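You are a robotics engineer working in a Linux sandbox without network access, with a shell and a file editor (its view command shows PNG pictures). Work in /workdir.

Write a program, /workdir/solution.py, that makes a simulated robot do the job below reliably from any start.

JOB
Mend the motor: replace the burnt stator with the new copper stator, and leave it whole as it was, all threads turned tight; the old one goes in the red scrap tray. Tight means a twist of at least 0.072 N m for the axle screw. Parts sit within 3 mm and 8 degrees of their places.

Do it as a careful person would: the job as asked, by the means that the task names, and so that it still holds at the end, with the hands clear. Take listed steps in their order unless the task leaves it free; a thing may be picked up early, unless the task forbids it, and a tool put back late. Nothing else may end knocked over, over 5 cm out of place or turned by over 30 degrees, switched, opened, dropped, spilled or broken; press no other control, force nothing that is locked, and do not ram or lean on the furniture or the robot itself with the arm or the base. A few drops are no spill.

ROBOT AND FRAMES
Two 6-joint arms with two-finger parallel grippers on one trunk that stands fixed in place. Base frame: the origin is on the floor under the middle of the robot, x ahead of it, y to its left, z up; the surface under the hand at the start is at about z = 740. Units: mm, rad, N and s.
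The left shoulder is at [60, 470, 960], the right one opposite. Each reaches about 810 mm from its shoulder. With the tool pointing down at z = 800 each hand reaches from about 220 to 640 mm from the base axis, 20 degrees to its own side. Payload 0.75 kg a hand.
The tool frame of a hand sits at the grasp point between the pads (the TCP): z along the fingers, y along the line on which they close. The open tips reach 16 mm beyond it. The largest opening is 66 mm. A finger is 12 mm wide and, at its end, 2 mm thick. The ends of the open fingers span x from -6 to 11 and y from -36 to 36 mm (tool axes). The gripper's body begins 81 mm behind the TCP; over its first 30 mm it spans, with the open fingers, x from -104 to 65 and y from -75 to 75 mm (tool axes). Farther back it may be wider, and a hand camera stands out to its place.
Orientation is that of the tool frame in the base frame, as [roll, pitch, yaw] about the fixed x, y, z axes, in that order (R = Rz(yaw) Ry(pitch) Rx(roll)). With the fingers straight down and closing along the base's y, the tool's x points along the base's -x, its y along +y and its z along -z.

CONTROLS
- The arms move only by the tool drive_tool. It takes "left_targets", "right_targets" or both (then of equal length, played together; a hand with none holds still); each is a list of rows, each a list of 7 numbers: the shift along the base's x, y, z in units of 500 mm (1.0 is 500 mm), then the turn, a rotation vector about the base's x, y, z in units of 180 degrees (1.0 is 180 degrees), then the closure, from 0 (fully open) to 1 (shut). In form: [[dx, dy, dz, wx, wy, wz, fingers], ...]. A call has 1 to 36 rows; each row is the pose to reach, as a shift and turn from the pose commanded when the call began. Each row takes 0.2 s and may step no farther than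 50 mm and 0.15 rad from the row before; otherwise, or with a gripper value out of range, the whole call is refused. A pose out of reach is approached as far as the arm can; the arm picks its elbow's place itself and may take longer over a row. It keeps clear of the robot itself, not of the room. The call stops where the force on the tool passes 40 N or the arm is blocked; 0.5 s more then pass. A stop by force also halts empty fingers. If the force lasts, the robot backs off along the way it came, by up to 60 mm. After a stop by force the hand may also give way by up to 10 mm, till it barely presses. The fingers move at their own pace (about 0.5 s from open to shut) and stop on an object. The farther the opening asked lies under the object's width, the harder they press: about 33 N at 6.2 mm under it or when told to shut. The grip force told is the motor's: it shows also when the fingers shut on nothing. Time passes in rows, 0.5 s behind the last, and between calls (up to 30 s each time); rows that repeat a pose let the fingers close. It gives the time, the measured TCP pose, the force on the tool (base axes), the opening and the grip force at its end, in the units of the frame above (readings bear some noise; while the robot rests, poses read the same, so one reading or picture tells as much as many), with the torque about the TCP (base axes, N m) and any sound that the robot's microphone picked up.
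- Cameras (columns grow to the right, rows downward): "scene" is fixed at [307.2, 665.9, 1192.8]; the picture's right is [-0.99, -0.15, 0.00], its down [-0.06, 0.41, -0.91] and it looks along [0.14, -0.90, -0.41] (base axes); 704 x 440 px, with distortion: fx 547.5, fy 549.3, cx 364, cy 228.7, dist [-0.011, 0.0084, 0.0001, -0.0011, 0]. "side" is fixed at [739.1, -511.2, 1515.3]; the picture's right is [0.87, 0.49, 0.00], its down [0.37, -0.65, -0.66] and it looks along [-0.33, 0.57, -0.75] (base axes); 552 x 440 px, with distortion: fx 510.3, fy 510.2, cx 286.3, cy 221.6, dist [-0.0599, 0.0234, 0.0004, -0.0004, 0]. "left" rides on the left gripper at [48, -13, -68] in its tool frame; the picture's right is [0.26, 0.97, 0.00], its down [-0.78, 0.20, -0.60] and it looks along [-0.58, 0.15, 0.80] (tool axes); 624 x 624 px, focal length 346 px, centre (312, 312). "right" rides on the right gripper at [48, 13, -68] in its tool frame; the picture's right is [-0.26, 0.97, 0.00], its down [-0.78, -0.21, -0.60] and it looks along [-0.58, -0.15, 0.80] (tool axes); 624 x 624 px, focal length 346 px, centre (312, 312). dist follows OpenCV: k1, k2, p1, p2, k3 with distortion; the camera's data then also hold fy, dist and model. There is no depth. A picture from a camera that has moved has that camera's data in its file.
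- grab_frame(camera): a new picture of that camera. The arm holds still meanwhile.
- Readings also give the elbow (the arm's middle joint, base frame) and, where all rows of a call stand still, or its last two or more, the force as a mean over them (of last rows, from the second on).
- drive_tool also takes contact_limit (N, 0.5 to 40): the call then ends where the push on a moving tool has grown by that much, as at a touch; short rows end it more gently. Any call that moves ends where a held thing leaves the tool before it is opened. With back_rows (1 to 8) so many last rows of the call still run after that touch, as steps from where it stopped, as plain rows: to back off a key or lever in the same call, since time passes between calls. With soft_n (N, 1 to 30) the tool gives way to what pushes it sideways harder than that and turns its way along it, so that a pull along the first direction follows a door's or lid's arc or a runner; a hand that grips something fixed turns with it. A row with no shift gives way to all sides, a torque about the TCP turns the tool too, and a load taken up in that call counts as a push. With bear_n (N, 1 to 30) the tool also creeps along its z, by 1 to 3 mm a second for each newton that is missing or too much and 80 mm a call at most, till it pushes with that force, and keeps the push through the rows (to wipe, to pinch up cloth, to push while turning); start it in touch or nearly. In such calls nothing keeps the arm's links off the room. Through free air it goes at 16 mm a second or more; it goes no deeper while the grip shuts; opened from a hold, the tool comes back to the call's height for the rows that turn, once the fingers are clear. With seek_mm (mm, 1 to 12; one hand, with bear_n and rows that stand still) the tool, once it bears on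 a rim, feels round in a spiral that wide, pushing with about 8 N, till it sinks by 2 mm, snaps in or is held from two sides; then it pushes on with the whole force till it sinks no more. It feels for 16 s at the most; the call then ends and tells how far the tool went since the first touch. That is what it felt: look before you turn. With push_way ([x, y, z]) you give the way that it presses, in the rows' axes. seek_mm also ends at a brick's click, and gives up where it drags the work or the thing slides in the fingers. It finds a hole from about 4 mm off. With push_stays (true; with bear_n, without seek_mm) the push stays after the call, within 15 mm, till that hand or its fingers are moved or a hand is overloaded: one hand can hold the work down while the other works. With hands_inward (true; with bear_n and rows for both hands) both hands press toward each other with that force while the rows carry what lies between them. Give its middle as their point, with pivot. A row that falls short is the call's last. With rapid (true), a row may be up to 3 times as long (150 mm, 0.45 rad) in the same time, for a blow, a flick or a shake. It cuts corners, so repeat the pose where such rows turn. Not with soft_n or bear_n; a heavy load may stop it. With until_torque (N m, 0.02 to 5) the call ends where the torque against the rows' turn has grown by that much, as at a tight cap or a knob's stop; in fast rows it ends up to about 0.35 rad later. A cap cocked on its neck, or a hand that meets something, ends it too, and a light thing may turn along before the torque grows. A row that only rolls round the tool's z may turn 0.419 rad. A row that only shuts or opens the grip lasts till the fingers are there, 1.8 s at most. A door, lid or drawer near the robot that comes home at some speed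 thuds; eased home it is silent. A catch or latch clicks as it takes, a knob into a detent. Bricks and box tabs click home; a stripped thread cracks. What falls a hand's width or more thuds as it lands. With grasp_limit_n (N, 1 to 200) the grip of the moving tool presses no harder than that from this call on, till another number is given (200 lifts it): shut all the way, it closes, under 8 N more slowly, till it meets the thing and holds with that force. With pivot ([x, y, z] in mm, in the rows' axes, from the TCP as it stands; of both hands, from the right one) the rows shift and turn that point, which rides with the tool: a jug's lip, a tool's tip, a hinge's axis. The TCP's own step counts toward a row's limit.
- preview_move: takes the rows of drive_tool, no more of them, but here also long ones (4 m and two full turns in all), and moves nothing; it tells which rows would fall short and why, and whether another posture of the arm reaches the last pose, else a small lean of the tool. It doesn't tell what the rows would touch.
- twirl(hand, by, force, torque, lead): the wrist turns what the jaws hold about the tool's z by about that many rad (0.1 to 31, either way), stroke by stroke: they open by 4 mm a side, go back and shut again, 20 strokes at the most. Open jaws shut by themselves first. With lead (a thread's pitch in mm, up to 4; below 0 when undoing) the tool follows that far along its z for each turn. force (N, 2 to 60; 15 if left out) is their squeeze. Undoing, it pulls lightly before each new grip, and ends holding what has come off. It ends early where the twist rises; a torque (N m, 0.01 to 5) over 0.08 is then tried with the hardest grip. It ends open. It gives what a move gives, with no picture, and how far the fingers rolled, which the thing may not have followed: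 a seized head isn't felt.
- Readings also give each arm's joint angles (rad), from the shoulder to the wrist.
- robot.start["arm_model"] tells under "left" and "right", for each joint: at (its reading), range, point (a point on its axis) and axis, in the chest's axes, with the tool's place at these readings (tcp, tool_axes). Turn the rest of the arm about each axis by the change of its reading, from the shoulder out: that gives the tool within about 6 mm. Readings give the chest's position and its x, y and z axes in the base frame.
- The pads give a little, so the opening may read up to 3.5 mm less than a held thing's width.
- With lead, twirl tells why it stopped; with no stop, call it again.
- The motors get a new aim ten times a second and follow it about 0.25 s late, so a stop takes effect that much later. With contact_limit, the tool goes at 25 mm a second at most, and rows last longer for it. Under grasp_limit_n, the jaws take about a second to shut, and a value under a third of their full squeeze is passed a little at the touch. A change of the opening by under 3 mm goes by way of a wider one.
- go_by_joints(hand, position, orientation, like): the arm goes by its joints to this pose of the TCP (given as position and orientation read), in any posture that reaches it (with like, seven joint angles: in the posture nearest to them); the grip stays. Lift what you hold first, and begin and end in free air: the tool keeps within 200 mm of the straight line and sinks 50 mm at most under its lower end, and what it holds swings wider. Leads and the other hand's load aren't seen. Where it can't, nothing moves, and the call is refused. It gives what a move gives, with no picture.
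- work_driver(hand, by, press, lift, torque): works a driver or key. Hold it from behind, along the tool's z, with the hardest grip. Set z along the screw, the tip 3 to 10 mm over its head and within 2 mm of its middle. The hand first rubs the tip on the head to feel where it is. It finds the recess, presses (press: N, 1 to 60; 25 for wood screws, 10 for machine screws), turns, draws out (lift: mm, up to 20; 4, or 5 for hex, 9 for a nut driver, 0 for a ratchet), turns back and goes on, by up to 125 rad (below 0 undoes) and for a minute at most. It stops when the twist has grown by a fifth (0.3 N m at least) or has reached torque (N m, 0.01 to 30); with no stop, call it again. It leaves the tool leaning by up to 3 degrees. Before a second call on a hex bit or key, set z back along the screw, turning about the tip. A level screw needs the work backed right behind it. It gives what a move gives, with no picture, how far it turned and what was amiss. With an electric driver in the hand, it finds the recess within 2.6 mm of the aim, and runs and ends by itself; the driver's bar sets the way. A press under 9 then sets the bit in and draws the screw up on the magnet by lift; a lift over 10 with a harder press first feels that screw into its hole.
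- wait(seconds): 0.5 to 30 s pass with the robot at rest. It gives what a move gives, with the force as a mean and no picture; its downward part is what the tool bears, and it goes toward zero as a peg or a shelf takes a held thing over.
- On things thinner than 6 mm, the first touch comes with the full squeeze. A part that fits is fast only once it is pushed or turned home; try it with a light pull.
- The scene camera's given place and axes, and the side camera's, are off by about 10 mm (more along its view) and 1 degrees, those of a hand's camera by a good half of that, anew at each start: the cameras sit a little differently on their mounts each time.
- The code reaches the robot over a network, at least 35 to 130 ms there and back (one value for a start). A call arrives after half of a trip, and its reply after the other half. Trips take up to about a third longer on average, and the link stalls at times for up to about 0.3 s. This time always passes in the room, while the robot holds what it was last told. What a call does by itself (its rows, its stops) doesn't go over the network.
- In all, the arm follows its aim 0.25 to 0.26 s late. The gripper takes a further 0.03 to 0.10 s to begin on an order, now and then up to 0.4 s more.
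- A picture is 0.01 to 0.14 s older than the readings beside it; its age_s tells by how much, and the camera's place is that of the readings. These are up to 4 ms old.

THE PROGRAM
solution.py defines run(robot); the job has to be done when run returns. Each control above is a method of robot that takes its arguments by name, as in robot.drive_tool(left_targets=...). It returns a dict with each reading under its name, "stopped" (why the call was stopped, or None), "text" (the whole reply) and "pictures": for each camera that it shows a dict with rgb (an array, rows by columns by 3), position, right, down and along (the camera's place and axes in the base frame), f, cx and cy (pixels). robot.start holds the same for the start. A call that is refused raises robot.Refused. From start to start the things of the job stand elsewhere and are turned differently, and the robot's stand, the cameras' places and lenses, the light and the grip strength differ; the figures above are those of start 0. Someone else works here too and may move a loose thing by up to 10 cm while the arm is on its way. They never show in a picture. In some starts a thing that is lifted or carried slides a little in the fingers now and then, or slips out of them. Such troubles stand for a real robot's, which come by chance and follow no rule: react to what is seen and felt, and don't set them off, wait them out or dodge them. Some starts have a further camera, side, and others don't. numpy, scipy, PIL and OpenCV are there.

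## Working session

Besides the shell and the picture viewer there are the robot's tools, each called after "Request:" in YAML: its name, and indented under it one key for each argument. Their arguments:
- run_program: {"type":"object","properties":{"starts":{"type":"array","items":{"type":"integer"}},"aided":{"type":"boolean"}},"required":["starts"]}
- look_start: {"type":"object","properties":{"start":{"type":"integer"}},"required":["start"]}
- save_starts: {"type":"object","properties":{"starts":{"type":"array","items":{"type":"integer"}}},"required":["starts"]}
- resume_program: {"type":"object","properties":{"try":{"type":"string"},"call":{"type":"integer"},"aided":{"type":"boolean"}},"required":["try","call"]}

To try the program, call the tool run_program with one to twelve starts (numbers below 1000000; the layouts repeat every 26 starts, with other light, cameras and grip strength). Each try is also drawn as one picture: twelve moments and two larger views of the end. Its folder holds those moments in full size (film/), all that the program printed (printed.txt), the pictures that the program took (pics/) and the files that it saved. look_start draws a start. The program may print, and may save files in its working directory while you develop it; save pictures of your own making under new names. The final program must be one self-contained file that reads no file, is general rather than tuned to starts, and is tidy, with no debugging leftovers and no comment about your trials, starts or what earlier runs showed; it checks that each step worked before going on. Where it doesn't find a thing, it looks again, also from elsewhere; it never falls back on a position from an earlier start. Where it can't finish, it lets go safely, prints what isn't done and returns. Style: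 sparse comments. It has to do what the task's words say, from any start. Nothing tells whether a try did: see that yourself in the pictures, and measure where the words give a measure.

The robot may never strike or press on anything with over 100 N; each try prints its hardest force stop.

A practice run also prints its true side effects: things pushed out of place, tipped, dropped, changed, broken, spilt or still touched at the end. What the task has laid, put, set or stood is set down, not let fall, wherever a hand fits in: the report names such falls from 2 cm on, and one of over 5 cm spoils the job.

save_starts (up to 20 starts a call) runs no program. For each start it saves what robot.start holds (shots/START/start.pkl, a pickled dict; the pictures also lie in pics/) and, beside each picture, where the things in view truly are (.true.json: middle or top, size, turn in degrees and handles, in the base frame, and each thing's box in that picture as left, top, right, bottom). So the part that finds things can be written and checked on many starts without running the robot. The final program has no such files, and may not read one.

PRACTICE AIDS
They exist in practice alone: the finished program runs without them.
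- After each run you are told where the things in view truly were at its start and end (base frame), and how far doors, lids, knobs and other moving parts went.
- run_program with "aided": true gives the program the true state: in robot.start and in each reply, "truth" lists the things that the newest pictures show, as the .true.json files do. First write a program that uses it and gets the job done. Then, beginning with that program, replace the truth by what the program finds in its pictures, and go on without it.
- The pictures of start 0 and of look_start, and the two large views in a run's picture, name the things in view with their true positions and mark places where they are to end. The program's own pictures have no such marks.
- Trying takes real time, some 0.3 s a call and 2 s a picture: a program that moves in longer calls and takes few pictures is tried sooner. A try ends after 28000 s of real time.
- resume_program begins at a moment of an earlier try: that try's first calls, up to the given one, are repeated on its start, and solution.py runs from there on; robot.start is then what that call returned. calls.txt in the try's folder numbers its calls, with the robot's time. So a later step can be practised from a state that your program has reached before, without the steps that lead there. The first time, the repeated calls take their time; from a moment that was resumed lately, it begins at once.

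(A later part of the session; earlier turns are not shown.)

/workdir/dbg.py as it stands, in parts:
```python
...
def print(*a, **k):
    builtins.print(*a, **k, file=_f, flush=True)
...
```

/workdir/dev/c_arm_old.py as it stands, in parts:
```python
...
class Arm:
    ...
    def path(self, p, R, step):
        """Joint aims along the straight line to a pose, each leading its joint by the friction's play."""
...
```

```bash
cd /workdir; ls runs/062_start210/ runs/062_start210/pics | head -150; cat runs/062_start210/printed.txt; wc -l runs/062_start210/calls.txt
```

```text
runs/062_start210/:
calls.txt
film
film.png
pics
printed.txt
solution.py

runs/062_start210/pics:
000_left.json
000_left.png
000_right.json
000_right.png
000_scene.json
000_scene.png
000_side.json
000_side.png
003_right.json
003_right.png
006_right.json
006_right.png
008_right.json
008_right.png
010_right.json
010_right.png
012_right.json
012_right.png
015_right.json
015_right.png
018_right.json
018_right.png
020_right.json
020_right.png
022_right.json
022_right.png
025_right.json
025_right.png
029_left.json
029_left.png
031_left.json
031_left.png
034_left.json
034_left.png
036_left.json
036_left.png
038_left.json
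038_left.png
041_left.json
041_left.png
047_right.json
047_right.png
050_right.json
050_right.png
059_right.json
059_right.png
067_right.json
067_right.png
077_right.json
077_right.png
084_right.json
084_right.png
091_right.json
091_right.png
097_right.json
097_right.png
103_right.json
103_right.png
111_right.json
111_right.png
113_right.json
113_right.png
115_right.json
115_right.png
124_right.json
124_right.png
131_right.json
131_right.png
135_right.json
135_right.png
137_right.json
137_right.png
140_right.json
140_right.png
148_right.json
148_right.png
155_right.json
155_right.png
159_right.json
159_right.png
162_right.json
162_right.png
164_right.json
164_right.png
173_right.json
173_right.png
181_right.json
181_right.png
187_right.json
187_right.png
193_left.json
193_left.png
195_left.json
195_left.png
198_left.json
198_left.png
202_left.json
202_left.png
206_left.json
206_left.png
212_left.json
212_left.png
217_right.json
217_right.png
219_right.json
219_right.png
221_right.json
221_right.png
225_right.json
225_right.png
228_right.json
228_right.png
230_right.json
230_right.png
235_right.json
235_right.png
240_right.json
240_right.png
245_right.json
245_right.png
247_right.json
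247_right.png
249_right.json
249_right.png
252_right.json
252_right.png
256_right.json
256_right.png
258_right.json
258_right.png
262_right.json
262_right.png
266_right.json
266_right.png
269_right.json
269_right.png
271_right.json
271_right.png
275_right.json
275_right.png
278_right.json
the washer doesn't hold the screw over the axle; trying again
the right hand can't get at the washer; trying again
the right hand can't get at the washer; trying again
the right hand can't get at the washer; trying again
the right hand can't get at the washer; trying again
Gave up: the right hand can't get at the washer. Not done: turn the screw tight.
378 runs/062_start210/calls.txt
```

```bash
cd /workdir; cat src/g_job.py
```

```text
# The screw stands this far along the tool's x, so that its head lies well on the pads.
PINCH = 1.5
# A cross recess that follows a stroke of either angle looks least like itself.
LONG_STROKE, SHORT_STROKE = 1.75 * np.pi, .75 * np.pi
TRIES = 6


class Job(Hands):
    def __init__(self, robot):
        super().__init__(robot)
        self.washer, self.screw = Washer(), Screw()

    def survey(self):
        """Find the motor, calibrate each arm on it, and map the table."""
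        right, left = self.right, self.left
        left.jump(left.joints_for(*left.to_site(vec(300, 400, 1020), facing(0))))
        shots = []
        for x, y, yaw in LOOKOUTS:
            p, R = right.to_site(vec(x, y, 1000), facing(yaw))
            right.move(p, R) if right.in_step else right.jump(right.joints_for(p, R))
            shots.append(right.look())
        self.busy = right
        fits = [fit for fit in (spot_motor(shot, np.arange(-1.5, 1.6, .1)) for shot in shots) if fit]
        if not fits:
            raise Trouble("can't find the motor")
        best = max(fits, key=lambda fit: fit.count)
        right.shift_site(best.t * [1, 1, 0])
        right.site = right.site[0] @ spin(azimuth(best.R[:, 0])), right.site[1]
        self.calibrate(right, shots, ((70, 190, -.6, .1), (100, 175, -.2, .3), (25, 180, -1.2, 0), (10, 120, -.6, 0)))
        left.site, left_shots = right.site, []
        for x, y, yaw in LOOKOUTS[1::3]:
            self.travel(left, *left.to_site(vec(x, -y, 1000), facing(-yaw)))
            left_shots.append(left.look())
        self.calibrate(left, left_shots, ((300, 215, 0, .35), (220, 190, .5, .35), (170, 170, -.4, .3), (130, 140, 0, .4)))
        for thing in (self.tray, self.copper):
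            fit = self.best_find(thing, shots + left_shots)
            if fit:
                thing.R, thing.t = fit.R, fit.t
        self.bench.redraw()
        self.lean = tilt(right.leaned(90 * UP, DOWN, 32))
        self.heading = heading_of(self.grasp(self.burnt, self.best_grasp(right, self.burnt)[1], 0)[1])

    def level(self):
        """The bell, seen from close by, gives the site's exact height."""
        arm, bell = self.right, self.bell
        self.travel(arm, (SCREW + 28) * UP, facing(self.heading, self.lean))
        shot = arm.look()
        for _ in range(2):
            self.sight(bell, shot)
            arm.shift_site((bell.t[2] - bell.seat) * UP)
            arm.place_camera(shot)
            self.anchor(arm, shot)
            bell.t, bell.home = bell.seat * UP, bell.R

    def calibrate(self, arm, shots, stances):
        def use(shot):
            arm.place_camera(shot)
            fit = spot_motor(shot, (-.1, 0, .1))
            if fit and norm(fit.t[:2]) < (30 if arm.views else 90):
                arm.calibrate(shot, fit)

        def chart():
            for shot in shots if arm.views else ():
                arm.place_camera(shot)
                self.bench.add(shot)

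        for shot in shots:
            use(shot)
        if arm is self.right:
            chart()
        for back, height, turn, lean in stances:
            outward = arm.outward(np.zeros(3))
            R = facing(outward + turn, lean)
            p = arm.within_reach(height * UP - back * spin(outward)[:, 0], R)
            while p[2] < CEILING and self.bench.clearance(arm, p, R, OPEN) < 1.5 * MARGIN:
                p = arm.within_reach(p + 8 * UP, R)
            self.travel(arm, p, R)
            shots.append(arm.look())
            use(shots[-1])
        if len(arm.views) < 2 or np.abs(arm.offsets).max() > .16:
            arm.views, arm.offsets = [], np.zeros(6)
            raise Trouble(f"the {arm.hand} hand doesn't see the motor well enough")
        chart()

    def over_screw(self, roll):
        """Bring the open fingers over the screw with the wrist at roll; gives a picture if the screw shows in it."""
        arm = self.right
        arm.grip(26)
        near = self.busy is arm and norm(arm.p[:2]) < 8 and arm.p[2] < SCREW + 25 and tilt(arm.R) < .1
        if not (near and arm.in_step):
            R = arm.leaned((SCREW + 28) * UP, levelled(arm.R) if near else facing(arm.outward(np.zeros(3)) - roll), 8)
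            self.travel(arm, (SCREW + 28) * UP, R)
            arm.jump(arm.joints_for((SCREW + 21) * UP, R))
        arm.roll(roll)
        shot = arm.look()
        self.anchor(arm, shot)
        # It stands in the axle's hole or, failing that, on its rim.
        fit = (self.screw.fit(shot, np.eye(3), (SCREW + 4) * UP, (.3, .3, 6), (.01, .01, 0))
               or self.screw.fit(shot, np.eye(3), (SCREW + 9) * UP, (3, 3, 1), (.01, .01, 0)))
        if fit:
            self.screw.t = fit.t
            return shot

    def pinch(self):
        """Shut the fingers on the screw's head, with their tips just over the washer."""
        arm = self.right
        R = arm.leaned((SCREW + 21) * UP, levelled(arm.R), 8)
        tips = WASHER + 1.6 + .6 * np.clip(self.screw.t[2] - SCREW - 1.5, 0, 2.5)
        p = np.r_[self.screw.t[:2], tips] - R @ [PINCH, 0, TIP]
        if norm((arm.p - p)[:2]) > 1.2 or abs(arm.p[2] - p[2]) > .9:
            arm.land(p + .5 * UP, R, 1.2, .9, 6, 8 * UP)
        if norm((arm.p - p)[:2]) > 2.5 or not -1.2 < arm.p[2] - p[2] < 2.2:
            return False
        arm.grip(0)
        return 6.5 < arm.width < 10

    def undo_screw(self, strokes=8):
        for _ in range(2 * strokes + 4):
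            if not self.over_screw(ROLL):
                raise Trouble("can't see the screw")
            strokes -= self.pinch() and self.right.twist(-ROLL)
            if not strokes:
                return
        raise Trouble("the screw doesn't come out")

    def tighten(self):
        """Run the screw in, then go on in short strokes till its head twice fails to follow the hardest grip."""
        arm, before, whole, stalls, strokes = self.right, None, False, 0, 7
        if arm.load or not (self.washer.mounted or self.washer.on_axle and self.over_screw(-ROLL)):
            self.put_on(self.washer)
        for _ in range(24):
            shot = self.over_screw(-ROLL)
            if not shot:
                raise Lost(self.washer, "doesn't hold the screw over the axle")
            rise, recess = self.screw.t[2] - SCREW, self.screw.recess(shot)
            if before is not None:
                stalls = stalls + (1 if whole else .5) if likeness(recess, before) > .72 else 0
            if stalls > 1 and rise < 3:
                return
            before = None
            if self.pinch():
                whole = arm.twist((LONG_STROKE if strokes > 0 else SHORT_STROKE) - ROLL)
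                strokes = strokes - (rise < 7) if whole or rise > 3 else 0
                before = recess if arm.q[5] > 1.8 - ROLL else None
        raise Trouble("the screw doesn't get tight")

    def take_off(self, part):
        arm = self.right
        if arm.load is not part:
            if self.bench.floor(part.t) < 0:
                return
            try:
                self.take(arm, part)
            except Stuck:
                if part is self.bell:
                    self.undo_screw(3)
                raise
        self.park(arm, arm)

    def scrap(self):
        part, tray = self.burnt, self.tray
        for _ in range(6):
            if tray.t is None:
                self.hunt(tray)
            arm = next((arm for arm in (self.right, self.left) if arm.load is part), None)
            if arm is None:
                arm = self.right if part.on_axle else self.arm_for(part, self.nearer_arm(tray.t))
                if tray.holds(part.t) and not (part.fell and self.best_grasp(arm, part)[0] < 2):
                    return
                self.take(arm, part)
            places = tray.places(part.radius + 6)
            cost, place, R = self.best_set_down(arm, places, np.linalg.norm(places - tray.t, axis=1) / 40)
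            if cost == np.inf:
                self.park(arm, self.left if arm is self.right else self.right)
                self.take(self.left if arm is self.right else self.right, part)
                continue
            self.travel(arm, self.standing(arm, place, R) + 75 * UP, R)
            if self.sight(tray, self.look(arm), 20) < 6:
                self.travel(arm, self.standing(arm, place, R) + 45 * UP, R)
                if self.set_down(arm, place, R):
                    self.sight(part, arm.look())
        raise Trouble("the burnt stator isn't in the tray")

    def arm_for(self, part, wanted):
        return min((self.right, self.left), key=lambda arm: self.best_grasp(arm, part)[0] + (arm is not wanted))

    def seat_pose(self, part):
        """Cost and tool axes with which the right hand best holds its load upright on the axle, turned as it was."""
        arm, options = self.right, []
        for turn in np.arange(0, 6.2, part.period or np.pi / 6):
            R = spin(turn) @ part.home @ arm.held[0].T
            p = part.seat * UP - R @ arm.held[1]
            able = part.measured and arm.slack(p + 60 * UP, R) > 0 and tilt(R) < max(.2, self.lean + .1)
            cost = self.costs(arm, p, R, part.opening, self.bench.parts)[0] if able else np.inf
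            options.append((cost + (part is self.bell and turn > 0), R))
        return min(options, key=lambda option: option[0])

    def fetch(self, part):
        """Get a part into the right hand so that it can go on the axle, by way of the table if need be."""
        right = self.right
        for _ in range(4):
            if part not in (right.load, self.left.load):
                if part.t is None:
                    self.hunt(part)
                elif part is self.copper and not part.inspected:
                    self.inspect(part)
                self.take(self.arm_for(part, right), part)
            arm = right if right.load is part else self.left
            self.look(arm)
            if arm is right and self.seat_pose(part)[0] < np.inf:
                return
            self.park(arm, right)
        raise Trouble(f"can't get a good hold of the {part.name}")

    def line_up(self, part, aim):
        """Hold a part just over where it enters, true by the pictures; gives the tool's pose with the part seated."""
        arm = self.right
        for _ in range(3):
            cost, R = self.seat_pose(part)
            if cost == np.inf:
                raise Trouble(f"the {part.name} doesn't lie true in the fingers")
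            arm.land(aim + (part.seat + part.entry + 4) * UP - R @ arm.held[1], R, .6, 2, worst=9)
            self.anchor(arm, self.look(arm))
            foot = part.t - part.height * part.R[:, 2] - aim
            if norm(foot[:2]) < .7 and tilt(part.R) < .04:
                break
        return aim + part.seat * UP - R @ arm.held[1], R

    def put_on(self, part):
        arm = self.right
        if part.mounted and arm.load is not part and not part.fell:
            return
        self.fetch(part)
        R = self.seat_pose(part)[1]
        self.travel(arm, (AXLE + part.height + 18) * UP - R @ arm.held[1], R)
        self.anchor(arm, self.look(arm))
        for aim in np.vstack([np.zeros((3, 3)), ring(.6, 0, 4)[0]]):
            p, R = self.line_up(part, aim)
            if arm.lower(p, R):
                self.anchor(arm, self.look(arm))
                if part.mounted:
                    break
            arm.move(p + (part.entry + 14) * UP, R, step=6)
        else:
            raise Trouble(f"the {part.name} doesn't go on the axle")
        self.release(arm)
        shot = arm.look()
        self.anchor(arm, shot)
        fit = part.fit(shot, levelled(part.R), part.seat * UP, (.5, .5, 6), (.015, .015, .2))
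        if not fit or fit.t[2] > part.seat + 2.8:
            raise Lost(part, "doesn't sit on the axle")
        part.R, part.t = levelled(fit.R), part.seat * UP

    def recover(self):
        arm = self.busy
        if arm:
            if not arm.load:
                arm.relax()
                arm.grip(min(OPEN, arm.width + 14))
            p, R = arm.pose
            if p[2] < 130:
                arm.move(arm.within_reach(p + 45 * UP, R), R, step=10)

    def attempt(self, step, *args):
        lost = None
        for count in range(TRIES):
            try:
                if count:
                    self.recover()
                if lost:
                    self.hunt(lost)
                lost = None
                return step(*args)
            except Trouble as trouble:
                if count == TRIES - 1:
                    raise
                print(f'{trouble}; trying again')
                lost = getattr(trouble, 'thing', lost)

    def steps(self):
        return [('look over the table', self.survey), ('measure the motor', self.level), ('undo the screw', self.undo_screw),
                ('take off the rotor bell', self.take_off, self.bell), ('take off the bearing', self.take_off, self.bearing),
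                ('put the burnt stator in the tray', self.scrap), ('put on the copper stator', self.put_on, self.copper),
                ('put on the bearing', self.put_on, self.bearing), ('put on the rotor bell', self.put_on, self.bell),
                ('turn the screw tight', self.tighten)]

    def withdraw(self):
        arm = self.busy
        if arm:
            if arm.load:
                self.park(arm, arm)
            self.recover()
            self.rest(arm)
```

View /workdir/runs/062_start210/film.png

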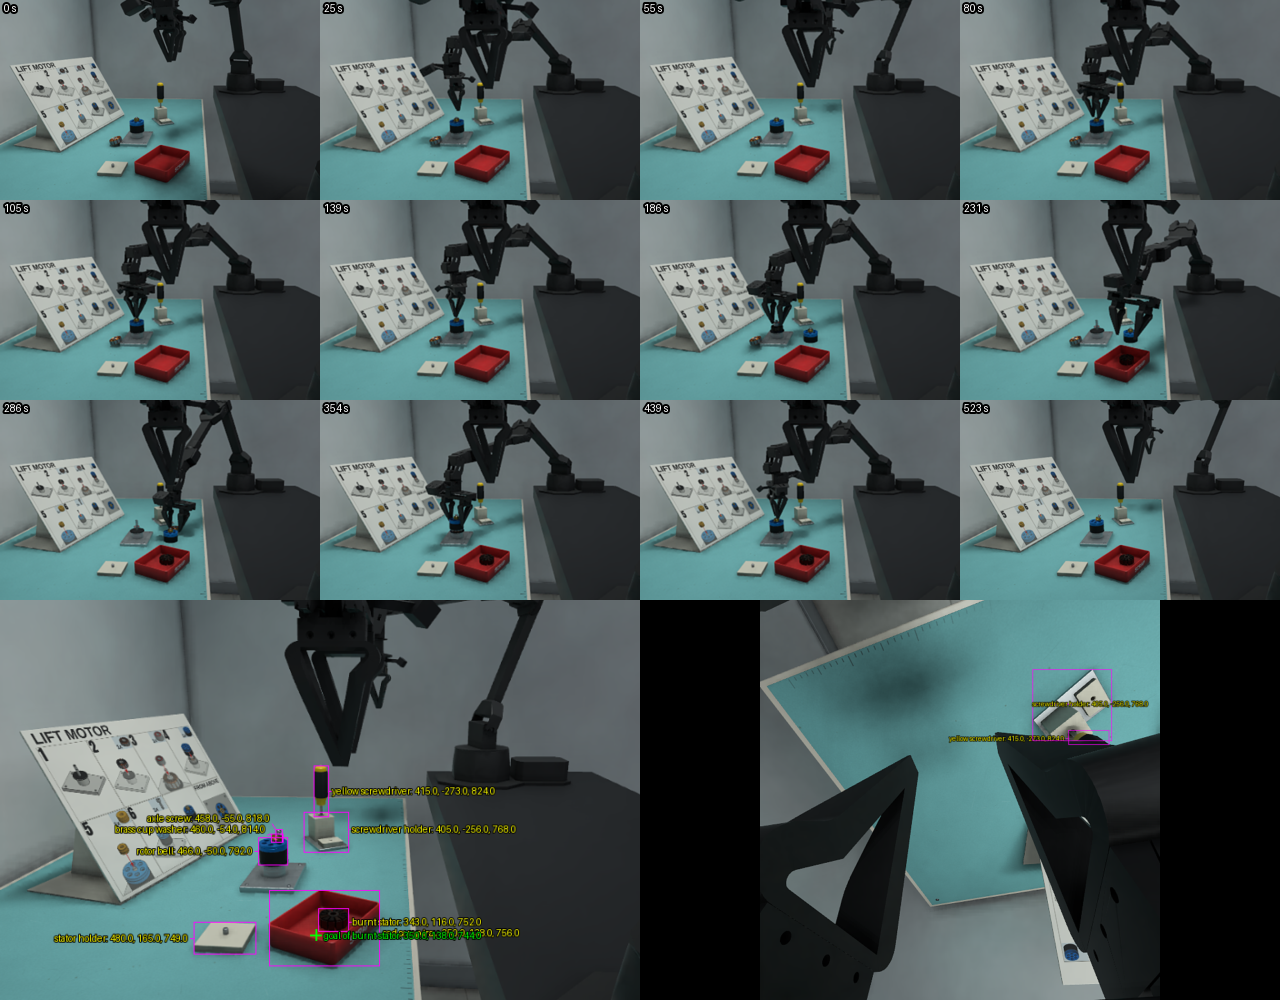

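```bash
cd /workdir; ls runs/062_start210/pics | grep png | tail -45 | tr '\n' ' '; echo; tail -110 runs/062_start210/calls.txt | cut -c1-200
```

```text
202_left.png 206_left.png 212_left.png 217_right.png 219_right.png 221_right.png 225_right.png 228_right.png 230_right.png 235_right.png 240_right.png 245_right.png 247_right.png 249_right.png 252_right.png 256_right.png 258_right.png 262_right.png 266_right.png 269_right.png 271_right.png 275_right.png 278_right.png 281_right.png 285_right.png 294_right.png 298_right.png 303_right.png 306_right.png 312_right.png 317_right.png 328_right.png 334_right.png 338_right.png 343_right.png 350_right.png 362_right.png 368_right.png 370_right.png 373_right.png 379_right.png 388_right.png 398_right.png 407_right.png 416_right.png 
269 375.8 s drive_tool
270 377.2 s drive_tool
271 378.7 s drive_tool
272 380.1 s drive_tool
273 381.7 s drive_tool
274 381.8 s grab_frame
275 383.8 s drive_tool
276 385.4 s drive_tool
277 387.2 s drive_tool
278 388.9 s drive_tool
279 389.0 s grab_frame
280 390.6 s drive_tool
281 392.0 s drive_tool
282 393.5 s drive_tool
283 394.9 s drive_tool
284 396.5 s drive_tool
285 398.1 s drive_tool
286 399.8 s drive_tool
287 401.4 s drive_tool
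288 403.0 s drive_tool
289 403.1 s grab_frame
290 404.8 s drive_tool
291 406.2 s drive_tool
292 407.6 s drive_tool
293 409.0 s drive_tool
294 410.6 s drive_tool
295 410.7 s grab_frame
296 412.4 s drive_tool
297 413.8 s drive_tool
298 415.2 s drive_tool
299 415.3 s grab_frame
300 416.4 s drive_tool
301 417.2 s drive_tool
302 418.6 s drive_tool
303 418.7 s grab_frame
304 420.0 s drive_tool
305 420.9 s drive_tool
306 425.9 s drive_tool
307 426.8 s drive_tool
308 427.7 s go_by_joints
309 428.5 s drive_tool
310 428.6 s grab_frame
311 430.6 s drive_tool
312 432.2 s drive_tool
313 433.8 s drive_tool
314 435.4 s drive_tool
315 437.1 s drive_tool
316 438.7 s drive_tool
317 439.7 s drive_tool
318 443.3 s drive_tool
319 444.3 s drive_tool
320 447.7 s drive_tool
321 447.8 s grab_frame
322 449.0 s drive_tool
323 450.0 s drive_tool
324 451.7 s drive_tool
325 457.1 s drive_tool
326 458.1 s drive_tool
327 458.2 s grab_frame
328 459.4 s drive_tool
329 459.5 s grab_frame
330 462.2 s drive_tool
331 462.3 s grab_frame
332 463.4 s drive_tool
333 470.9 s drive_tool
334 471.8 s drive_tool
335 472.6 s go_by_joints
336 473.5 s drive_tool
337 473.6 s grab_frame
338 475.2 s drive_tool
339 476.2 s drive_tool
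340 478.0 s drive_tool
341 479.0 s drive_tool
342 480.0 s drive_tool
343 481.1 s drive_tool
344 481.9 s go_by_joints
345 482.8 s drive_tool
346 482.9 s grab_frame
347 484.5 s drive_tool
348 485.7 s drive_tool
349 487.3 s drive_tool
350 488.3 s drive_tool
351 489.4 s drive_tool
352 490.2 s drive_tool
353 491.0 s go_by_joints
354 491.8 s drive_tool
355 491.9 s grab_frame
356 493.5 s drive_tool
357 494.5 s drive_tool
358 496.1 s drive_tool
359 497.4 s drive_tool
360 498.4 s drive_tool
361 499.2 s drive_tool
362 500.0 s go_by_joints
363 500.8 s drive_tool
364 500.9 s grab_frame
365 502.5 s drive_tool
366 503.5 s drive_tool
367 505.2 s drive_tool
368 506.2 s drive_tool
369 507.3 s drive_tool
370 508.1 s drive_tool
371 508.9 s go_by_joints
372 509.9 s drive_tool
373 510.0 s grab_frame
374 511.6 s drive_tool
375 512.6 s drive_tool
376 514.2 s drive_tool
377 522.1 s drive_tool
378 523.1 s drive_tool
```

```bash
cd /workdir; cat src/f_hands.py
```

```text
PAD = vec(3, 0, 10)
MARGIN = 14.
HOVER = 45.
CEILING = 280.
# Base x, y and yaw from which the right hand sees the table; the left hand's are their mirror images.
LOOKOUTS = ((300, -400, -.6), (300, -330, 0), (440, -330, -.3), (440, -230, 0), (300, -120, .3), (300, -10, 1))


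class Hands:
    """Looking, moving, taking and setting down, with either arm."""

    def __init__(self, robot):
        state = dict(robot.start)
        self.right, self.left = Arm(robot, 'right', state), Arm(robot, 'left', state)
        self.bell, self.bearing, self.burnt, self.copper = Bell(), Bearing(), BurntStator(), NewStator(mounted=False)
        self.tray = Tray()
        self.bench = Bench((self.bell, self.bearing, self.burnt, self.copper), self.tray)
        self.busy = None
        self.heading, self.lean = None, 0.

    def travel(self, arm, p, R):
        """Go to a pose, as low as clears what stands on the way."""
        if self.busy not in (None, arm):
            self.rest(self.busy)
        self.busy = arm
        if norm(p - arm.p) > 70:
            arm.sag, arm.landings = SAG, 0
        (p0, R0), q0, q1 = arm.pose, arm.q, arm.posture(arm.within_reach(p, R), R)
        shares = np.linspace(0, 1, int(max(norm(p - p0) / 12, np.abs(q1 - q0).max() / .06)) + 2)
        turns = np.array([arm.place(q0 + s * (q1 - q0))[1] for s in shares])
        line = p0 + shares[:, None] * (p - p0)
        for height in np.r_[np.arange(min(p0[2], p[2]), CEILING, 8), CEILING]:
            path = np.array([arm.within_reach(np.r_[a[:2], max(a[2], height)], Q) for a, Q in zip(line, turns)])
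            if self.bench.clearance(arm, path, turns, arm.width).min() > MARGIN:
                break
        free = path[0][2] < p0[2] + 2 or arm.move(path[0], R0, step=20)
        free = free and arm.play(arm.lead(arm.follow(list(zip(path, turns))[::-2][::-1][1:] or [(path[-1], R)])))
        free = free and (path[-1][2] < p[2] + 2 or arm.move(arm.within_reach(p, R), R, step=20))
        if not free:
            raise Trouble(f'the {arm.hand} hand was stopped on its way')
        if not arm.in_step:
            arm.jump(q1)

    def rest(self, arm):
        self.travel(arm, *arm.to_site(vec(300, 400 * arm.side, 1020), facing(0)))
        self.busy = None

    def look(self, arm):
        """A picture; what the hand holds is measured in it, then masked."""
        shot = arm.look()
        if arm.load:
            part = arm.load
            arm.carry_along()
            part.measured = not part.vague and self.measure_load(arm, shot)
            cover(shot, part.body() * 1.05 @ part.R.T + part.t)
        return shot

    def measure_load(self, arm, shot):
        part, axes = arm.load, arm.R
        fit = part.fit(shot, part.R, part.t, (7, .4, 9), (.02, .46, .2), axes)
        if not fit:
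            return False
        turn = between(fit.R[:, 2], part.R[:, 2])
        if norm(turn) < .06:
            fit = part.fit(shot, rot(turn) @ fit.R, fit.t, (1, .4, 1), (.008, .008, .05), axes) or fit
        part.R, part.t = fit.R, fit.t
        arm.hold(part)
        return True

    def look_at(self, arm, place, height, back=0., turn=0.):
        R = facing(arm.outward(place) + turn)
        p = arm.within_reach(place + height * UP + back * R[:, 0], R)
        while p[2] < CEILING and self.bench.clearance(arm, p, R, OPEN) < MARGIN:
            p = arm.within_reach(p + 8 * UP, R)
        self.travel(arm, p, R)
        if not arm.load and arm.width < OPEN - 3:
            arm.grip(OPEN)
        return self.look(arm)

    def best_find(self, thing, shots):
        fits = [fit for shot in shots for fit in thing.search(shot) if self.bench.on_table(fit.t)]
        fits = [fit for fit in fits if not thing.vague or self.bench.gap(fit.t, (thing,)) > 0]
        return max(fits, key=Fit.score, default=None)

    def sight(self, thing, shot, shift=8.):
        """Measure a thing anew; tells how far it is from where it was thought to be."""
        fit = thing.fit(shot, thing.R, thing.t, (shift, shift, .5 if thing.vague else 4), (.015, .015, .55))
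        if not fit:
            raise Lost(thing)
        moved = norm((fit.t - thing.t)[:2])
        thing.R, thing.t = levelled(fit.R) if tilt(fit.R) < .1 else fit.R, fit.t
        return moved

    def anchor(self, arm, shot):
        """Put the site where this picture shows the motor's base."""
        prior = [2, 2, .01, .002, .002, .01]
        fit = fit_outline(shot.greyness(), base_outline, np.eye(3), np.zeros(3), prior, (9, 6, 4, 2.5, 1.5, 1.5))
        if fit.share > .6 and fit.count > 25:
            arm.shift_site(fit.t)
            arm.place_camera(shot)
            if arm.load:
                arm.carry_along()

    def nearer_arm(self, place):
        return self.right if self.right.slack(place, facing(self.right.outward(place), .4)) > 0 else self.left

    def hunt(self, thing):
        """Look for a thing round its last place, then all over the table."""
        def shots():
            if last is not None:
                arm = self.busy or self.nearer_arm(last)
                for height, back, turn in ((120, 30, 0), (170, 90, 0), (170, 30, 1.2), (170, 30, -1.2)):
                    yield self.look_at(arm, last * [1, 1, 0], height, back, turn)
            for arm in (self.right, self.left):
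                for x, y, yaw in LOOKOUTS:
                    self.travel(arm, *arm.to_site(vec(x, -y * arm.side, 1000), facing(-yaw * arm.side)))
                    yield self.look(arm)

        last = thing.t
        for shot in shots():
            seated = isinstance(thing, Part) and thing.search_axle(shot)
            fit = seated or self.best_find(thing, [shot])
            if fit:
                thing.R, thing.t = fit.R, fit.t
                self.bench.add(shot)
                if thing.vague and not seated:
                    thing.t = shot.drop(shot.project(thing.t), self.bench.floor(thing.t) + thing.height)
                elif isinstance(thing, Part) and not thing.vague:
                    self.inspect(thing)
                return
        raise Trouble(f"can't find the {thing.name}")

    def inspect(self, part):
        """Tilt shows best at a slant, so look from two sides."""
        arm, finds = self.nearer_arm(part.t), []
        for turn in (0, -1.1, 1.1):
            shot = self.look_at(arm, part.t, 65, 40, turn)
            fit = part.fit(shot, levelled(part.R), part.t, (14, 14, 9), part.doubt)
            if fit:
                slant = np.arccos(unit(shot.t - fit.t) @ fit.R[:, 2])
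                finds.append((min(slant, .6) + fit.share, fit))
                if len(finds) > 1 or (slant > .45 and fit.share > .85):
                    break
        if not finds:
            raise Lost(part)
        fit, part.inspected = max(finds, key=lambda find: find[0])[1], True
        part.R, part.t = levelled(fit.R) if tilt(fit.R) < .1 else fit.R, fit.t

    def costs(self, arm, p, R, width, skip=()):
        """How awkward it is to work at these places with the tool's axes R; infinite where it can't be done."""
        p = np.atleast_2d(p)
        bend, roll = arm.chain.wrist(*arm.from_site(p, R))
        slack = np.minimum(arm.slack(p, R), arm.slack(p + 25 * UP, R))
        costs = np.where((slack > 6) & (bend > .05) & (roll < 2.65), np.maximum(14 - slack, 0) * .03 + 3 * (bend < .3), np.inf)
        costs += .3 * (abs(wrap(heading_of(R) - self.heading)) if arm is self.right and self.heading is not None else roll)
        able = np.isfinite(costs)
        if able.any():
            at, above = (self.bench.clearance(arm, p[able] + rise * UP, R, width, skip) for rise in (0, 10))
            costs[able] += np.where(at > -3, .15 * np.maximum(10 - above, 0), np.inf)
        return costs

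    @staticmethod
    def grasp(part, yaw, lean):
        R = part.R @ facing(yaw, lean)
        return part.t - part.depth * part.R[:, 2] - R @ PAD, R

    def best_grasp(self, arm, part):
        """Cost, yaw and lean of the easiest grasp; the yaws put the pads on a stator's teeth."""
        return min((4 * abs(lean) + self.costs(arm, *self.grasp(part, yaw, lean), part.opening, (part,))[0], yaw, lean)
                   for lean in np.arange(self.lean * (arm is self.right), .65, .1) for yaw in np.arange(12) * np.pi / 6)

    def take(self, arm, part):
        cost, yaw, lean = self.best_grasp(arm, part)
        if cost == np.inf:
            raise Trouble(f"the {arm.hand} hand can't get at the {part.name}")
        mounted = part.mounted
        arm.grip(part.opening)
        p, R = self.grasp(part, yaw, lean)
        self.travel(arm, p + HOVER * part.R[:, 2], R)
        for rise, side in ((24, 3.), (0, 1.), (None, 0)):
            shot = arm.look()
            if part.on_axle:
                self.anchor(arm, shot)
            if not (mounted and part.vague) and self.sight(part, shot) > (5 if rise is None else 12):
                raise Lost(part, 'has been moved')
            if rise is not None:
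                p, R = self.grasp(part, yaw, lean)
                arm.land(p + rise * part.R[:, 2], R, side, 1.5 * side, 6, 12 * part.R[:, 2], worst=9)
        if norm(arm.p - p) > 5:
            raise Trouble(f"the fingers don't get round the {part.name}")
        arm.grip(0)
        if abs(arm.width - part.width) > 2.5:
            raise Lost(part, "isn't in the grip as it should be")
        arm.hold(part)
        arm.held[1][1] = 0
        self.lift(arm, mounted)

    def lift(self, arm, mounted):
        part, (p, R) = arm.load, arm.pose
        under = FLANGE[0] + part.radius + 6 - norm(part.t[:2])
        clear = max(AXLE + 10 + part.height - part.t[2], 20) if part.on_axle else 20
        if mounted:
            for rise in (8, 14, 19):
                arm.move(p + rise * UP, R, step=4)
                if arm.p[2] > p[2] + 6.5:
                    break
            else:
                arm.move(p, R, step=4)
                self.release(arm)
                part.R, part.t = levelled(part.R), part.seat * UP
                raise Stuck(f"the {part.name} doesn't come up")
        elif under > 0 and part.t[2] < FLANGE[1]:
            p = p + under * unit(part.t * [1, 1, 0]) + 2 * UP
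            arm.move(p, R, step=3)
        arm.move(arm.within_reach(p + clear * UP, R), R, step=6)

    def release(self, arm):
        arm.relax()
        part = arm.let_go()
        arm.grip(part.opening)
        p, R = arm.pose
        arm.move(arm.within_reach(p + HOVER * UP, R), R, step=12)

    def best_set_down(self, arm, places, costs):
        """Cost, place and tool axes of the easiest way to stand the load on one of the places."""
        order = np.argsort(costs)
        flat = rot(between(arm.R @ arm.held[0][:, 2], UP)) @ arm.R
        best = np.inf, None, None
        for base in [spin(-heading_of(flat)) @ flat] + [facing(0, lean) for lean in np.arange(0, .65, .1)]:
            tipped = tilt(base @ arm.held[0])
            for yaw in np.arange(12) * np.pi / 6 if tipped < .32 else ():
                R, extra = spin(yaw) @ base, 5 * tipped
                able = order[(arm.slack(self.standing(arm, places[order], R), R) > 6) & (costs[order] + extra < best[0])][:40]
                if len(able):
                    total = costs[able] + extra + self.costs(arm, self.standing(arm, places[able], R), R, arm.load.opening)
                    if total.min() < best[0]:
                        best = total.min(), places[able[total.argmin()]], R
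        return best

    @staticmethod
    def standing(arm, place, R):
        """The tool's position at which its load just touches the ground at place."""
        body = (arm.load.body() @ arm.held[0].T + arm.held[1]) @ R.T
        return place - np.r_[body[:, :2].mean(0), body[:, 2].min()]

    def set_down(self, arm, place, R):
        p = self.standing(arm, place, R)
        arm.land(p + 10 * UP, R, 3, 3, 2)
        free = arm.reading('contact_force')[2]
        for depth in (5, 10, 15, 20):
            made = arm.move(p - depth * UP, R, step=4)
            if not made or arm.p[2] - p[2] > 3.5 - depth or arm.reading('contact_force')[2] > free + 10:
                break
        if arm.p[2] - p[2] > 4.5:
            arm.move(p + 30 * UP, R, step=10)
            return False
        part = arm.load
        self.release(arm)
        part.R, part.t = levelled(part.R), np.r_[part.t[:2], place[2] + part.height]
        return True

    def park(self, arm, taker):
        """Stand the load on the bare table, where the arm taker can take it straight from above."""
        part = arm.load
        for _ in range(5):
            arm.carry_along()
            places, room = self.bench.spots(part)
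            costs = np.linalg.norm(places[:, :2] - part.t[:2], axis=1) / 200 + np.maximum(40 - room, 0) / 25
            costs += np.clip(16 - taker.slack(places + 20 * UP, DOWN), 0, None) / 12
            for other in self.bench.parts:
                if other is not part and other.t is not None and not other.mounted:
                    apart = 140 if other is self.copper else 90
                    costs += np.maximum(apart - np.linalg.norm(places - other.t, axis=1), 0) / 40
            cost, place, R = self.best_set_down(arm, places, costs)
            if cost == np.inf:
                break
            self.travel(arm, self.standing(arm, place, R) + 40 * UP, R)
            bare = self.look(arm).share('table', place + grid((part.radius + 4,) * 2 + (0,), 4), unseen=1.)
            if bare > .85 and self.set_down(arm, place, R):
                return self.sight(part, arm.look())
            self.bench.rule_out(place, 30)
        raise Trouble(f'no place to put the {part.name}')
```

```bash
cd /workdir; cat src/d_things.py
```

```text
# Sizes of the motor, from the top of its plate.
TABLE = -10.
PLATE = (45.1, 60.1)
FLANGE = (24.5, 25.)
AXLE = 61.
WASHER = 67.
SCREW = 71.3
DRIVER = 152.


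def base_outline(eye):
    return joined(unhidden(frame(*PLATE, -1.2), eye, 26.5, 18, 60), near_side(ring(FLANGE[0], 23.2), eye))


def motor_outline(eye):
    return unhidden(joined(base_outline(eye), far_side(ring(24.45, 57.7), eye)), eye, 10, 58, SCREW)


def spot_motor(shot, yaws):
    """The best fit of the whole motor to any blue patch of the bell's size that has the table around it."""
    best, shifts, prior = None, grid((12, 12, 0), 2), [20] * 3 + [.1] * 3
    for top, area, _ in shot.blobs('blue', 56):
        if 900 < area < 3600 and shot.share('table', top * [1, 1, 0] + ring(105, TABLE)[0]) > .4:
            guesses = [(*best_shift(shot, motor_outline, spin(yaw), top * [1, 1, 0], shifts), yaw) for yaw in yaws]
            for t, _, yaw in sorted(guesses, key=lambda g: -g[1])[:3]:
                fit = fit_outline(shot.greyness(), motor_outline, spin(yaw), t, prior, (10, 7, 5, 3, 2, 1.5, 1.5))
                if fit.share > .6 and fit.count > (best.count if best else 100):
                    best = fit
    return best


def spot_driver(shot):
    """The place of a yellow cap that has a dark handle under it."""
    for cap, area, _ in shot.blobs('yellow', DRIVER - 10):
        handle = cap - np.outer(np.arange(18, 56, 3), UP)
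        if 300 < area < 1100 and shot.share('dark', handle) + shot.share('yellow', handle) > .6:
            return cap


def coverage(shot, tint, areas, R, places):
    """For each place of a thing, how much more of its first areas than of its second ones is tinted."""
    shares = []
    for P in areas:
        p = shot.project(places[:, None] + P @ R.T)
        seen = shot.sees(p)
        shares.append((sample(tint, p) * seen).sum(1) / np.maximum(seen.sum(1), .6 * len(P)))
    return shares[0] - shares[1]


class Thing:
    """Something of known shape and colour. Its frame (R, t) has its origin in the middle of its top."""
    period, vague = 0., False
    least_match, least_share = .3, .5

    def __init__(self):
        self.R, self.t = np.eye(3), None

    def prepare(self, shot, t):
        """The picture to fit edges in, and how much each of its pixels has the thing's colour."""
        return shot, cv2.GaussianBlur(shot.coloured(self.colour), (0, 0), 1.5)

    def fit(self, shot, R, t, shift, turn, axes=np.eye(3)):
        """The pose that the picture shows within about shift and turn (along these axes) of R, t; None if it isn't there."""
        shot, tint = self.prepare(shot, t)
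        areas, shift, turn = self.areas((shot.t - t) @ R), vec(*shift), vec(*turn)
        sight = rot(between(UP, unit(t - shot.t))) * [1, 1, 2.5]

        def places(middle, count, step):
            P = middle + grid((count * step,) * 3, step) @ sight.T
            return P[(np.abs((P - t) @ axes) <= shift + 1.5 * step).all(1) | (P == middle).all(1)]

        def best(turns, places):
            scores = [coverage(shot, tint, areas, Q, places) for Q in turns]
            i, k = np.unravel_index(np.argmax(scores), np.shape(scores))
            return turns[i], places[k], scores[i][k]

        spins = [R @ spin(a) for a in np.unique(np.arange(-4, 5) * self.period / 9) if abs(a) <= turn[2]]
        turns = [rot(axes @ w) @ S for w in grid(turn * [1, 1, 0], .15) if norm(w) <= turn.max() for S in spins]
        R1, t1, _ = best(spins, places(t, 5, self.step))
        for step in (self.step / 2, self.step / 3):
            R1, t1, _ = best(turns, t1 + grid((step, step, 0), step) @ sight.T)
            R1, t1, _ = best([R1], places(t1, 3, step))
        both = np.kron(np.eye(2), axes)
        prior = both @ np.diag(1 / np.r_[shift, turn[:2], turn[2] if self.period else .001] ** 2) @ both.T
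        reaches = np.maximum(self.step * shot.f[0] / norm(t - shot.t) * vec(1, .7, .5, .35, 0, 0), (3, 2.5, 2, 2, 1.5, 1.5))
        starts = [(R, t)] + [(R1, t1 + depth * (t1 - shot.t)) for depth in (0, -.03, .03)]
        fit = max((fit_outline(shot, self.outline, *start, prior, reaches, (R, t)) for start in starts), key=lambda f: f.count)
        fit.match = coverage(shot, tint, areas, fit.R, fit.t[None])[0]
        return fit if fit.match > self.least_match and fit.share > self.least_share else None


class Tray(Thing):
    name, colour = 'scrap tray', 'red'
    half, height, floor = (65., 50.), 32., TABLE + 4
    period, step = np.pi, 5.
    least_match = .6

    def outline(self, eye, grow=0.):
        a, b = np.add(self.half, grow)
        return joined(far_side(frame(a, b, 0, 16), eye), near_side(frame(a, b, -self.height, 16), eye))

    def areas(self, eye):
        return self.outline(eye, -7)[0], self.outline(eye, 7)[0]

    def places(self, inset):
        """Places on its floor that keep this far from its walls."""
        return grid((*np.subtract(self.half, 3 + inset), 0), 4) @ self.R.T + np.r_[self.t[:2], self.floor]

    def holds(self, place):
        return (np.abs((place - self.t) @ self.R)[:2] < self.half).all() and place[2] < self.t[2] + 10

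    def search(self, shot):
        for t, area, hull in shot.blobs(self.colour, TABLE + self.height / 2, 4):
            if 7000 < area < 30000:
                for quarter in (0, 90):
                    R = spin(np.radians(cv2.minAreaRect(hull)[2] + quarter))
                    fit = self.fit(shot, R, np.r_[t[:2], TABLE + self.height], (25, 25, 3), (.02, .02, .3))
                    if fit:
                        yield fit


class Part(Thing):
    """A part of the motor. Its top sits at seat; going on, it first touches entry higher. It is gripped depth below its top."""
    doubt = .46, .46, 1

    def __init__(self, mounted=True):
        self.R, self.t = np.eye(3), vec(0, 0, self.seat) if mounted else None
        self.home = np.eye(3)
        self.inspected = self.measured = self.fell = False

    def body(self):
        """Points round its top and its foot, in its own frame."""
        return np.vstack([ring(self.radius, z, 16)[0] for z in (0, -self.height)])

    @property
    def mounted(self):
        return self.on_axle and norm(self.t - [0, 0, self.seat]) < 3 and tilt(self.R) < .1

    @property
    def on_axle(self):
        """Seated, or perched anywhere over the flange."""
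        return self.t is not None and norm(self.t[:2]) < FLANGE[0]

    def search(self, shot, top=None):
        """Fits to all patches of the right colour and size, with the top at this height or as on the table."""
        top = top or TABLE + 5 + self.height
        for t, area, _ in shot.blobs(self.colour, top - self.patch_depth, 4):
            if self.patch[0] < area < self.patch[1]:
                fit = self.fit(shot, levelled(self.R), np.r_[t[:2], top], (self.radius / 2, self.radius / 2, 7), self.doubt)
                if fit:
                    yield fit

    def search_axle(self, shot):
        fits = [fit for top in self.seat + np.arange(0, self.entry + 5, 10) for fit in self.search(shot, top)]
        return max((fit for fit in fits if norm(fit.t[:2]) < FLANGE[0]), key=Fit.score, default=None)


class Stator(Part):
    radius, height, seat, entry, depth, width, opening = 20., 17., 42., 36., 7., 39.6, 56.
    period, step, patch, patch_depth = np.pi / 6, 2., (550, 2600), 2.
    sides = repeated(joined(segment((11, -1.87, -.55), (17, -3.16, -.55)), segment((17, 3.16, -.55), (11, 1.87, -.55))), 12)
    ends = repeated(segment((19, -2.5, -.6), (19, 2.5, -.6)), 12)
    windings = around([[r, y * r / 17, -1] for r in (11, 14, 17) for y in (-2, 0, 2)], 12)
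    slots = around([[13, 0, -1], [17, 0, -1]] @ spin(np.pi / 12).T, 12)


class NewStator(Stator):
    name, colour = 'copper stator', 'copper'
    step, least_match, least_share = 1.5, .2, .55

    def prepare(self, shot, t):
        """Closing the dark lines between the wires leaves the edges of the windings."""
        size = int(np.clip(.5 * shot.f[0] / norm(t - shot.t) + .5, 1, 3))
        shot = shot.redrawn(cv2.morphologyEx(shot.image, cv2.MORPH_CLOSE, disc(size)))
        red, green, blue = cv2.split(shot.image)
        orange = cv2.GaussianBlur(np.minimum(red - blue, 2.5 * (green - blue)), (0, 0), 1)
        return shot, np.clip(orange / 110, 0, 1)

    def outline(self, eye):
        return joined(ring(7.8, 0, 30), ring(4.33, 0, 18), self.sides, self.ends)

    def areas(self, eye):
        return self.windings, np.vstack([self.slots, ring(21.5, -1, 24)[0], ring(6.3, 0, 18)[0]])


class BurntStator(Stator):
    name, colour = 'burnt stator', 'black'
    patch_depth, least_match, doubt, vague = 6., .52, (.02, .02, .01), True

    def prepare(self, shot, t):
        return shot.redrawn(60 * np.log(shot.image + 8)), super().prepare(shot, t)[1]

    def outline(self, eye, grow=0.):
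        return joined(far_side(ring(19.8 + grow, -1.5), eye), near_side(ring(19.8 + grow, -15.5), eye))

    def areas(self, eye):
        return self.windings, self.outline(eye, 3)[0]

    def search_axle(self, shot):
        """The bare flange is evenly dark; this stator on it shows twelve slots."""
        t = self.seat * UP
        p = shot.project(t + ring(15, -1, 96)[0] + grid((2, 2, 0), 1)[:, None])
        value = sample(shot.image.max(2), p)
        light, dark = np.log(value + 8), (value < 82) & shot.sees(p)
        steps = np.clip(light - np.roll(light, 4, 1), -.3, .3) * (dark & np.roll(dark, 4, 1))
        if np.abs(np.fft.rfft(steps)[:, 12]).max() / 48 > .08:
            return Fit(self.home, t, 1., 0, None)


class Bearing(Part):
    name, colour = 'bearing', 'red'
    radius, height, seat, entry, depth, width, opening = 11., 11., 53., 19., 3., 20.4, 36.
    step, patch, patch_depth = 1., (130, 420), 0.

    def outline(self, eye):
        return joined(far_side(ring(11.08, -.54, 40), eye), near_side(ring(11.08, -10.32, 40), eye),
                      ring(8.8, -.23, 36), ring(6.24, -.23, 30), ring(4.41, 0, 20))

    def areas(self, eye):
        return ring(7.5, -.2, 30)[0], np.vstack([ring(10, 0, 20)[0], ring(5, 0, 20)[0]])


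class Bell(Part):
    """The rotor bell; the washer and the loose screw ride on it."""
    name, colour = 'rotor bell', 'blue'
    radius, height, seat, entry, depth, width, opening = 24.3, 32., 58., 16., 12., 48.2, OPEN
    period, step, patch, patch_depth = np.pi / 3, 2., (1000, 3600), 2.
    holes = repeated((ring(4.66, 0, 12)[0] + [0, 15, 0], ring(4.66, 0, 12)[1]), 6)

    def in_view(self, edge, eye):
        return unhidden(unhidden(edge, eye, 10, 0, 9), eye, 6, 9, 19)

    def outline(self, eye):
        return joined(self.in_view(joined(far_side(ring(24.3, 0), eye), near_side(self.holes, eye)), eye),
                      near_side(ring(24.5, -9.3, 48), eye), near_side(ring(24.5, -32.6, 48), eye))

    def areas(self, eye):
        face = np.vstack([ring(21.8, 0, 36)[0], around([[12, 0, 0], [15, 0, 0], [18, 0, 0]], 6)])
        holes = around([[0, 12.5, 0], [0, 17, 0], [2.3, 14.8, 0], [-2.3, 14.8, 0]], 6)
        return (self.in_view((face, face), eye)[0],
                np.vstack([self.in_view((holes, holes), eye)[0], far_side(ring(26.5, 0, 36), eye)[0], ring(6, 9, 8)[0]]))


class Washer(Part):
    """The brass washer with the loose screw in it; handled only if it hasn't stayed in its place on the bell."""
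    name, colour = 'washer', 'brass'
    radius, height, seat, entry, depth, width, opening = 8.5, 9., WASHER, 10., 1.5, 16.5, 34.
    step, patch, patch_depth = 1., (120, 400), 1.
    least_match, least_share = .45, .45

    def prepare(self, shot, t):
        brass = (shot.image[..., 0] - shot.image[..., 2]) / (shot.image.sum(2) + 30)
        return shot.redrawn(np.dstack([400 * np.clip(brass, 0, .25)] * 2)), np.clip(brass / .15, 0, 1)

    def outline(self, eye):
        return ring(8.83, -.5, 48)

    def areas(self, eye):
        return ring(7.2, 0, 36)[0], ring(10.5, 0, 36)[0]


class Screw(Thing):
    """The head of the axle screw, grey on the brass washer."""
    name, step, least_share = 'screw', .5, .35

    def prepare(self, shot, t):
        return shot.greyness(), np.clip((shot.greyness().image[..., 0] - 90) / 75, 0, 1)

    def outline(self, eye, grow=0.):
        return joined(far_side(ring(4.45 + grow, -.8, 32), eye), near_side(ring(4.62 + grow, -3.2, 32), eye))

    def areas(self, eye):
        return np.vstack([self.outline(eye, -grow)[0] for grow in (.6, 1.5)]), self.outline(eye, .8)[0]

    def recess(self, shot):
        """The fine detail of the head's top as seen from straight above, at 10 px a mm."""
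        P = (grid((35, 35, 0), 1) / 10 + self.t).reshape(71, 71, 3)
        top = sample(shot.image.mean(2), shot.project(P))
        return cv2.GaussianBlur(top, (0, 0), 2) - cv2.GaussianBlur(top, (0, 0), 3)


def likeness(a, b):
    return float(cv2.matchTemplate(a, b[15:-15, 15:-15], cv2.TM_CCOEFF_NORMED).max())
```

```bash
cd /workdir; cat > dev/fsheet.py <<'EOF'
import sys, glob, os, cv2, numpy as np
run, cols, size, crop = sys.argv[1], int(sys.argv[2]), int(sys.argv[3]), [int(v) for v in sys.argv[4].split(',')]
lo, hi = int(sys.argv[5]), int(sys.argv[6])
fs = [f for f in sorted(glob.glob(f'/workdir/runs/{run}/pics/*.png')) if lo <= int(os.path.basename(f)[:3]) <= hi and 'scene' not in f and 'side' not in f]
tiles = []
for f in fs:
    im = cv2.imread(f); cx, cy, h = crop
    im = cv2.resize(im[max(cy-h,0):cy+h, max(cx-h,0):cx+h], (size, size), interpolation=cv2.INTER_CUBIC)
    cv2.putText(im, os.path.basename(f)[:-4], (4, 16), 0, .5, (0, 255, 255), 1)
    tiles.append(im)
while len(tiles) % cols: tiles.append(np.zeros_like(tiles[0]))
cv2.imwrite('/workdir/m.png', np.vstack([np.hstack(tiles[i:i+cols]) for i in range(0, len(tiles), cols)]))
print(len(fs))
EOF
python3 dev/fsheet.py 062_start210 5 300 312,312,150 278 420
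```

```text
23
```

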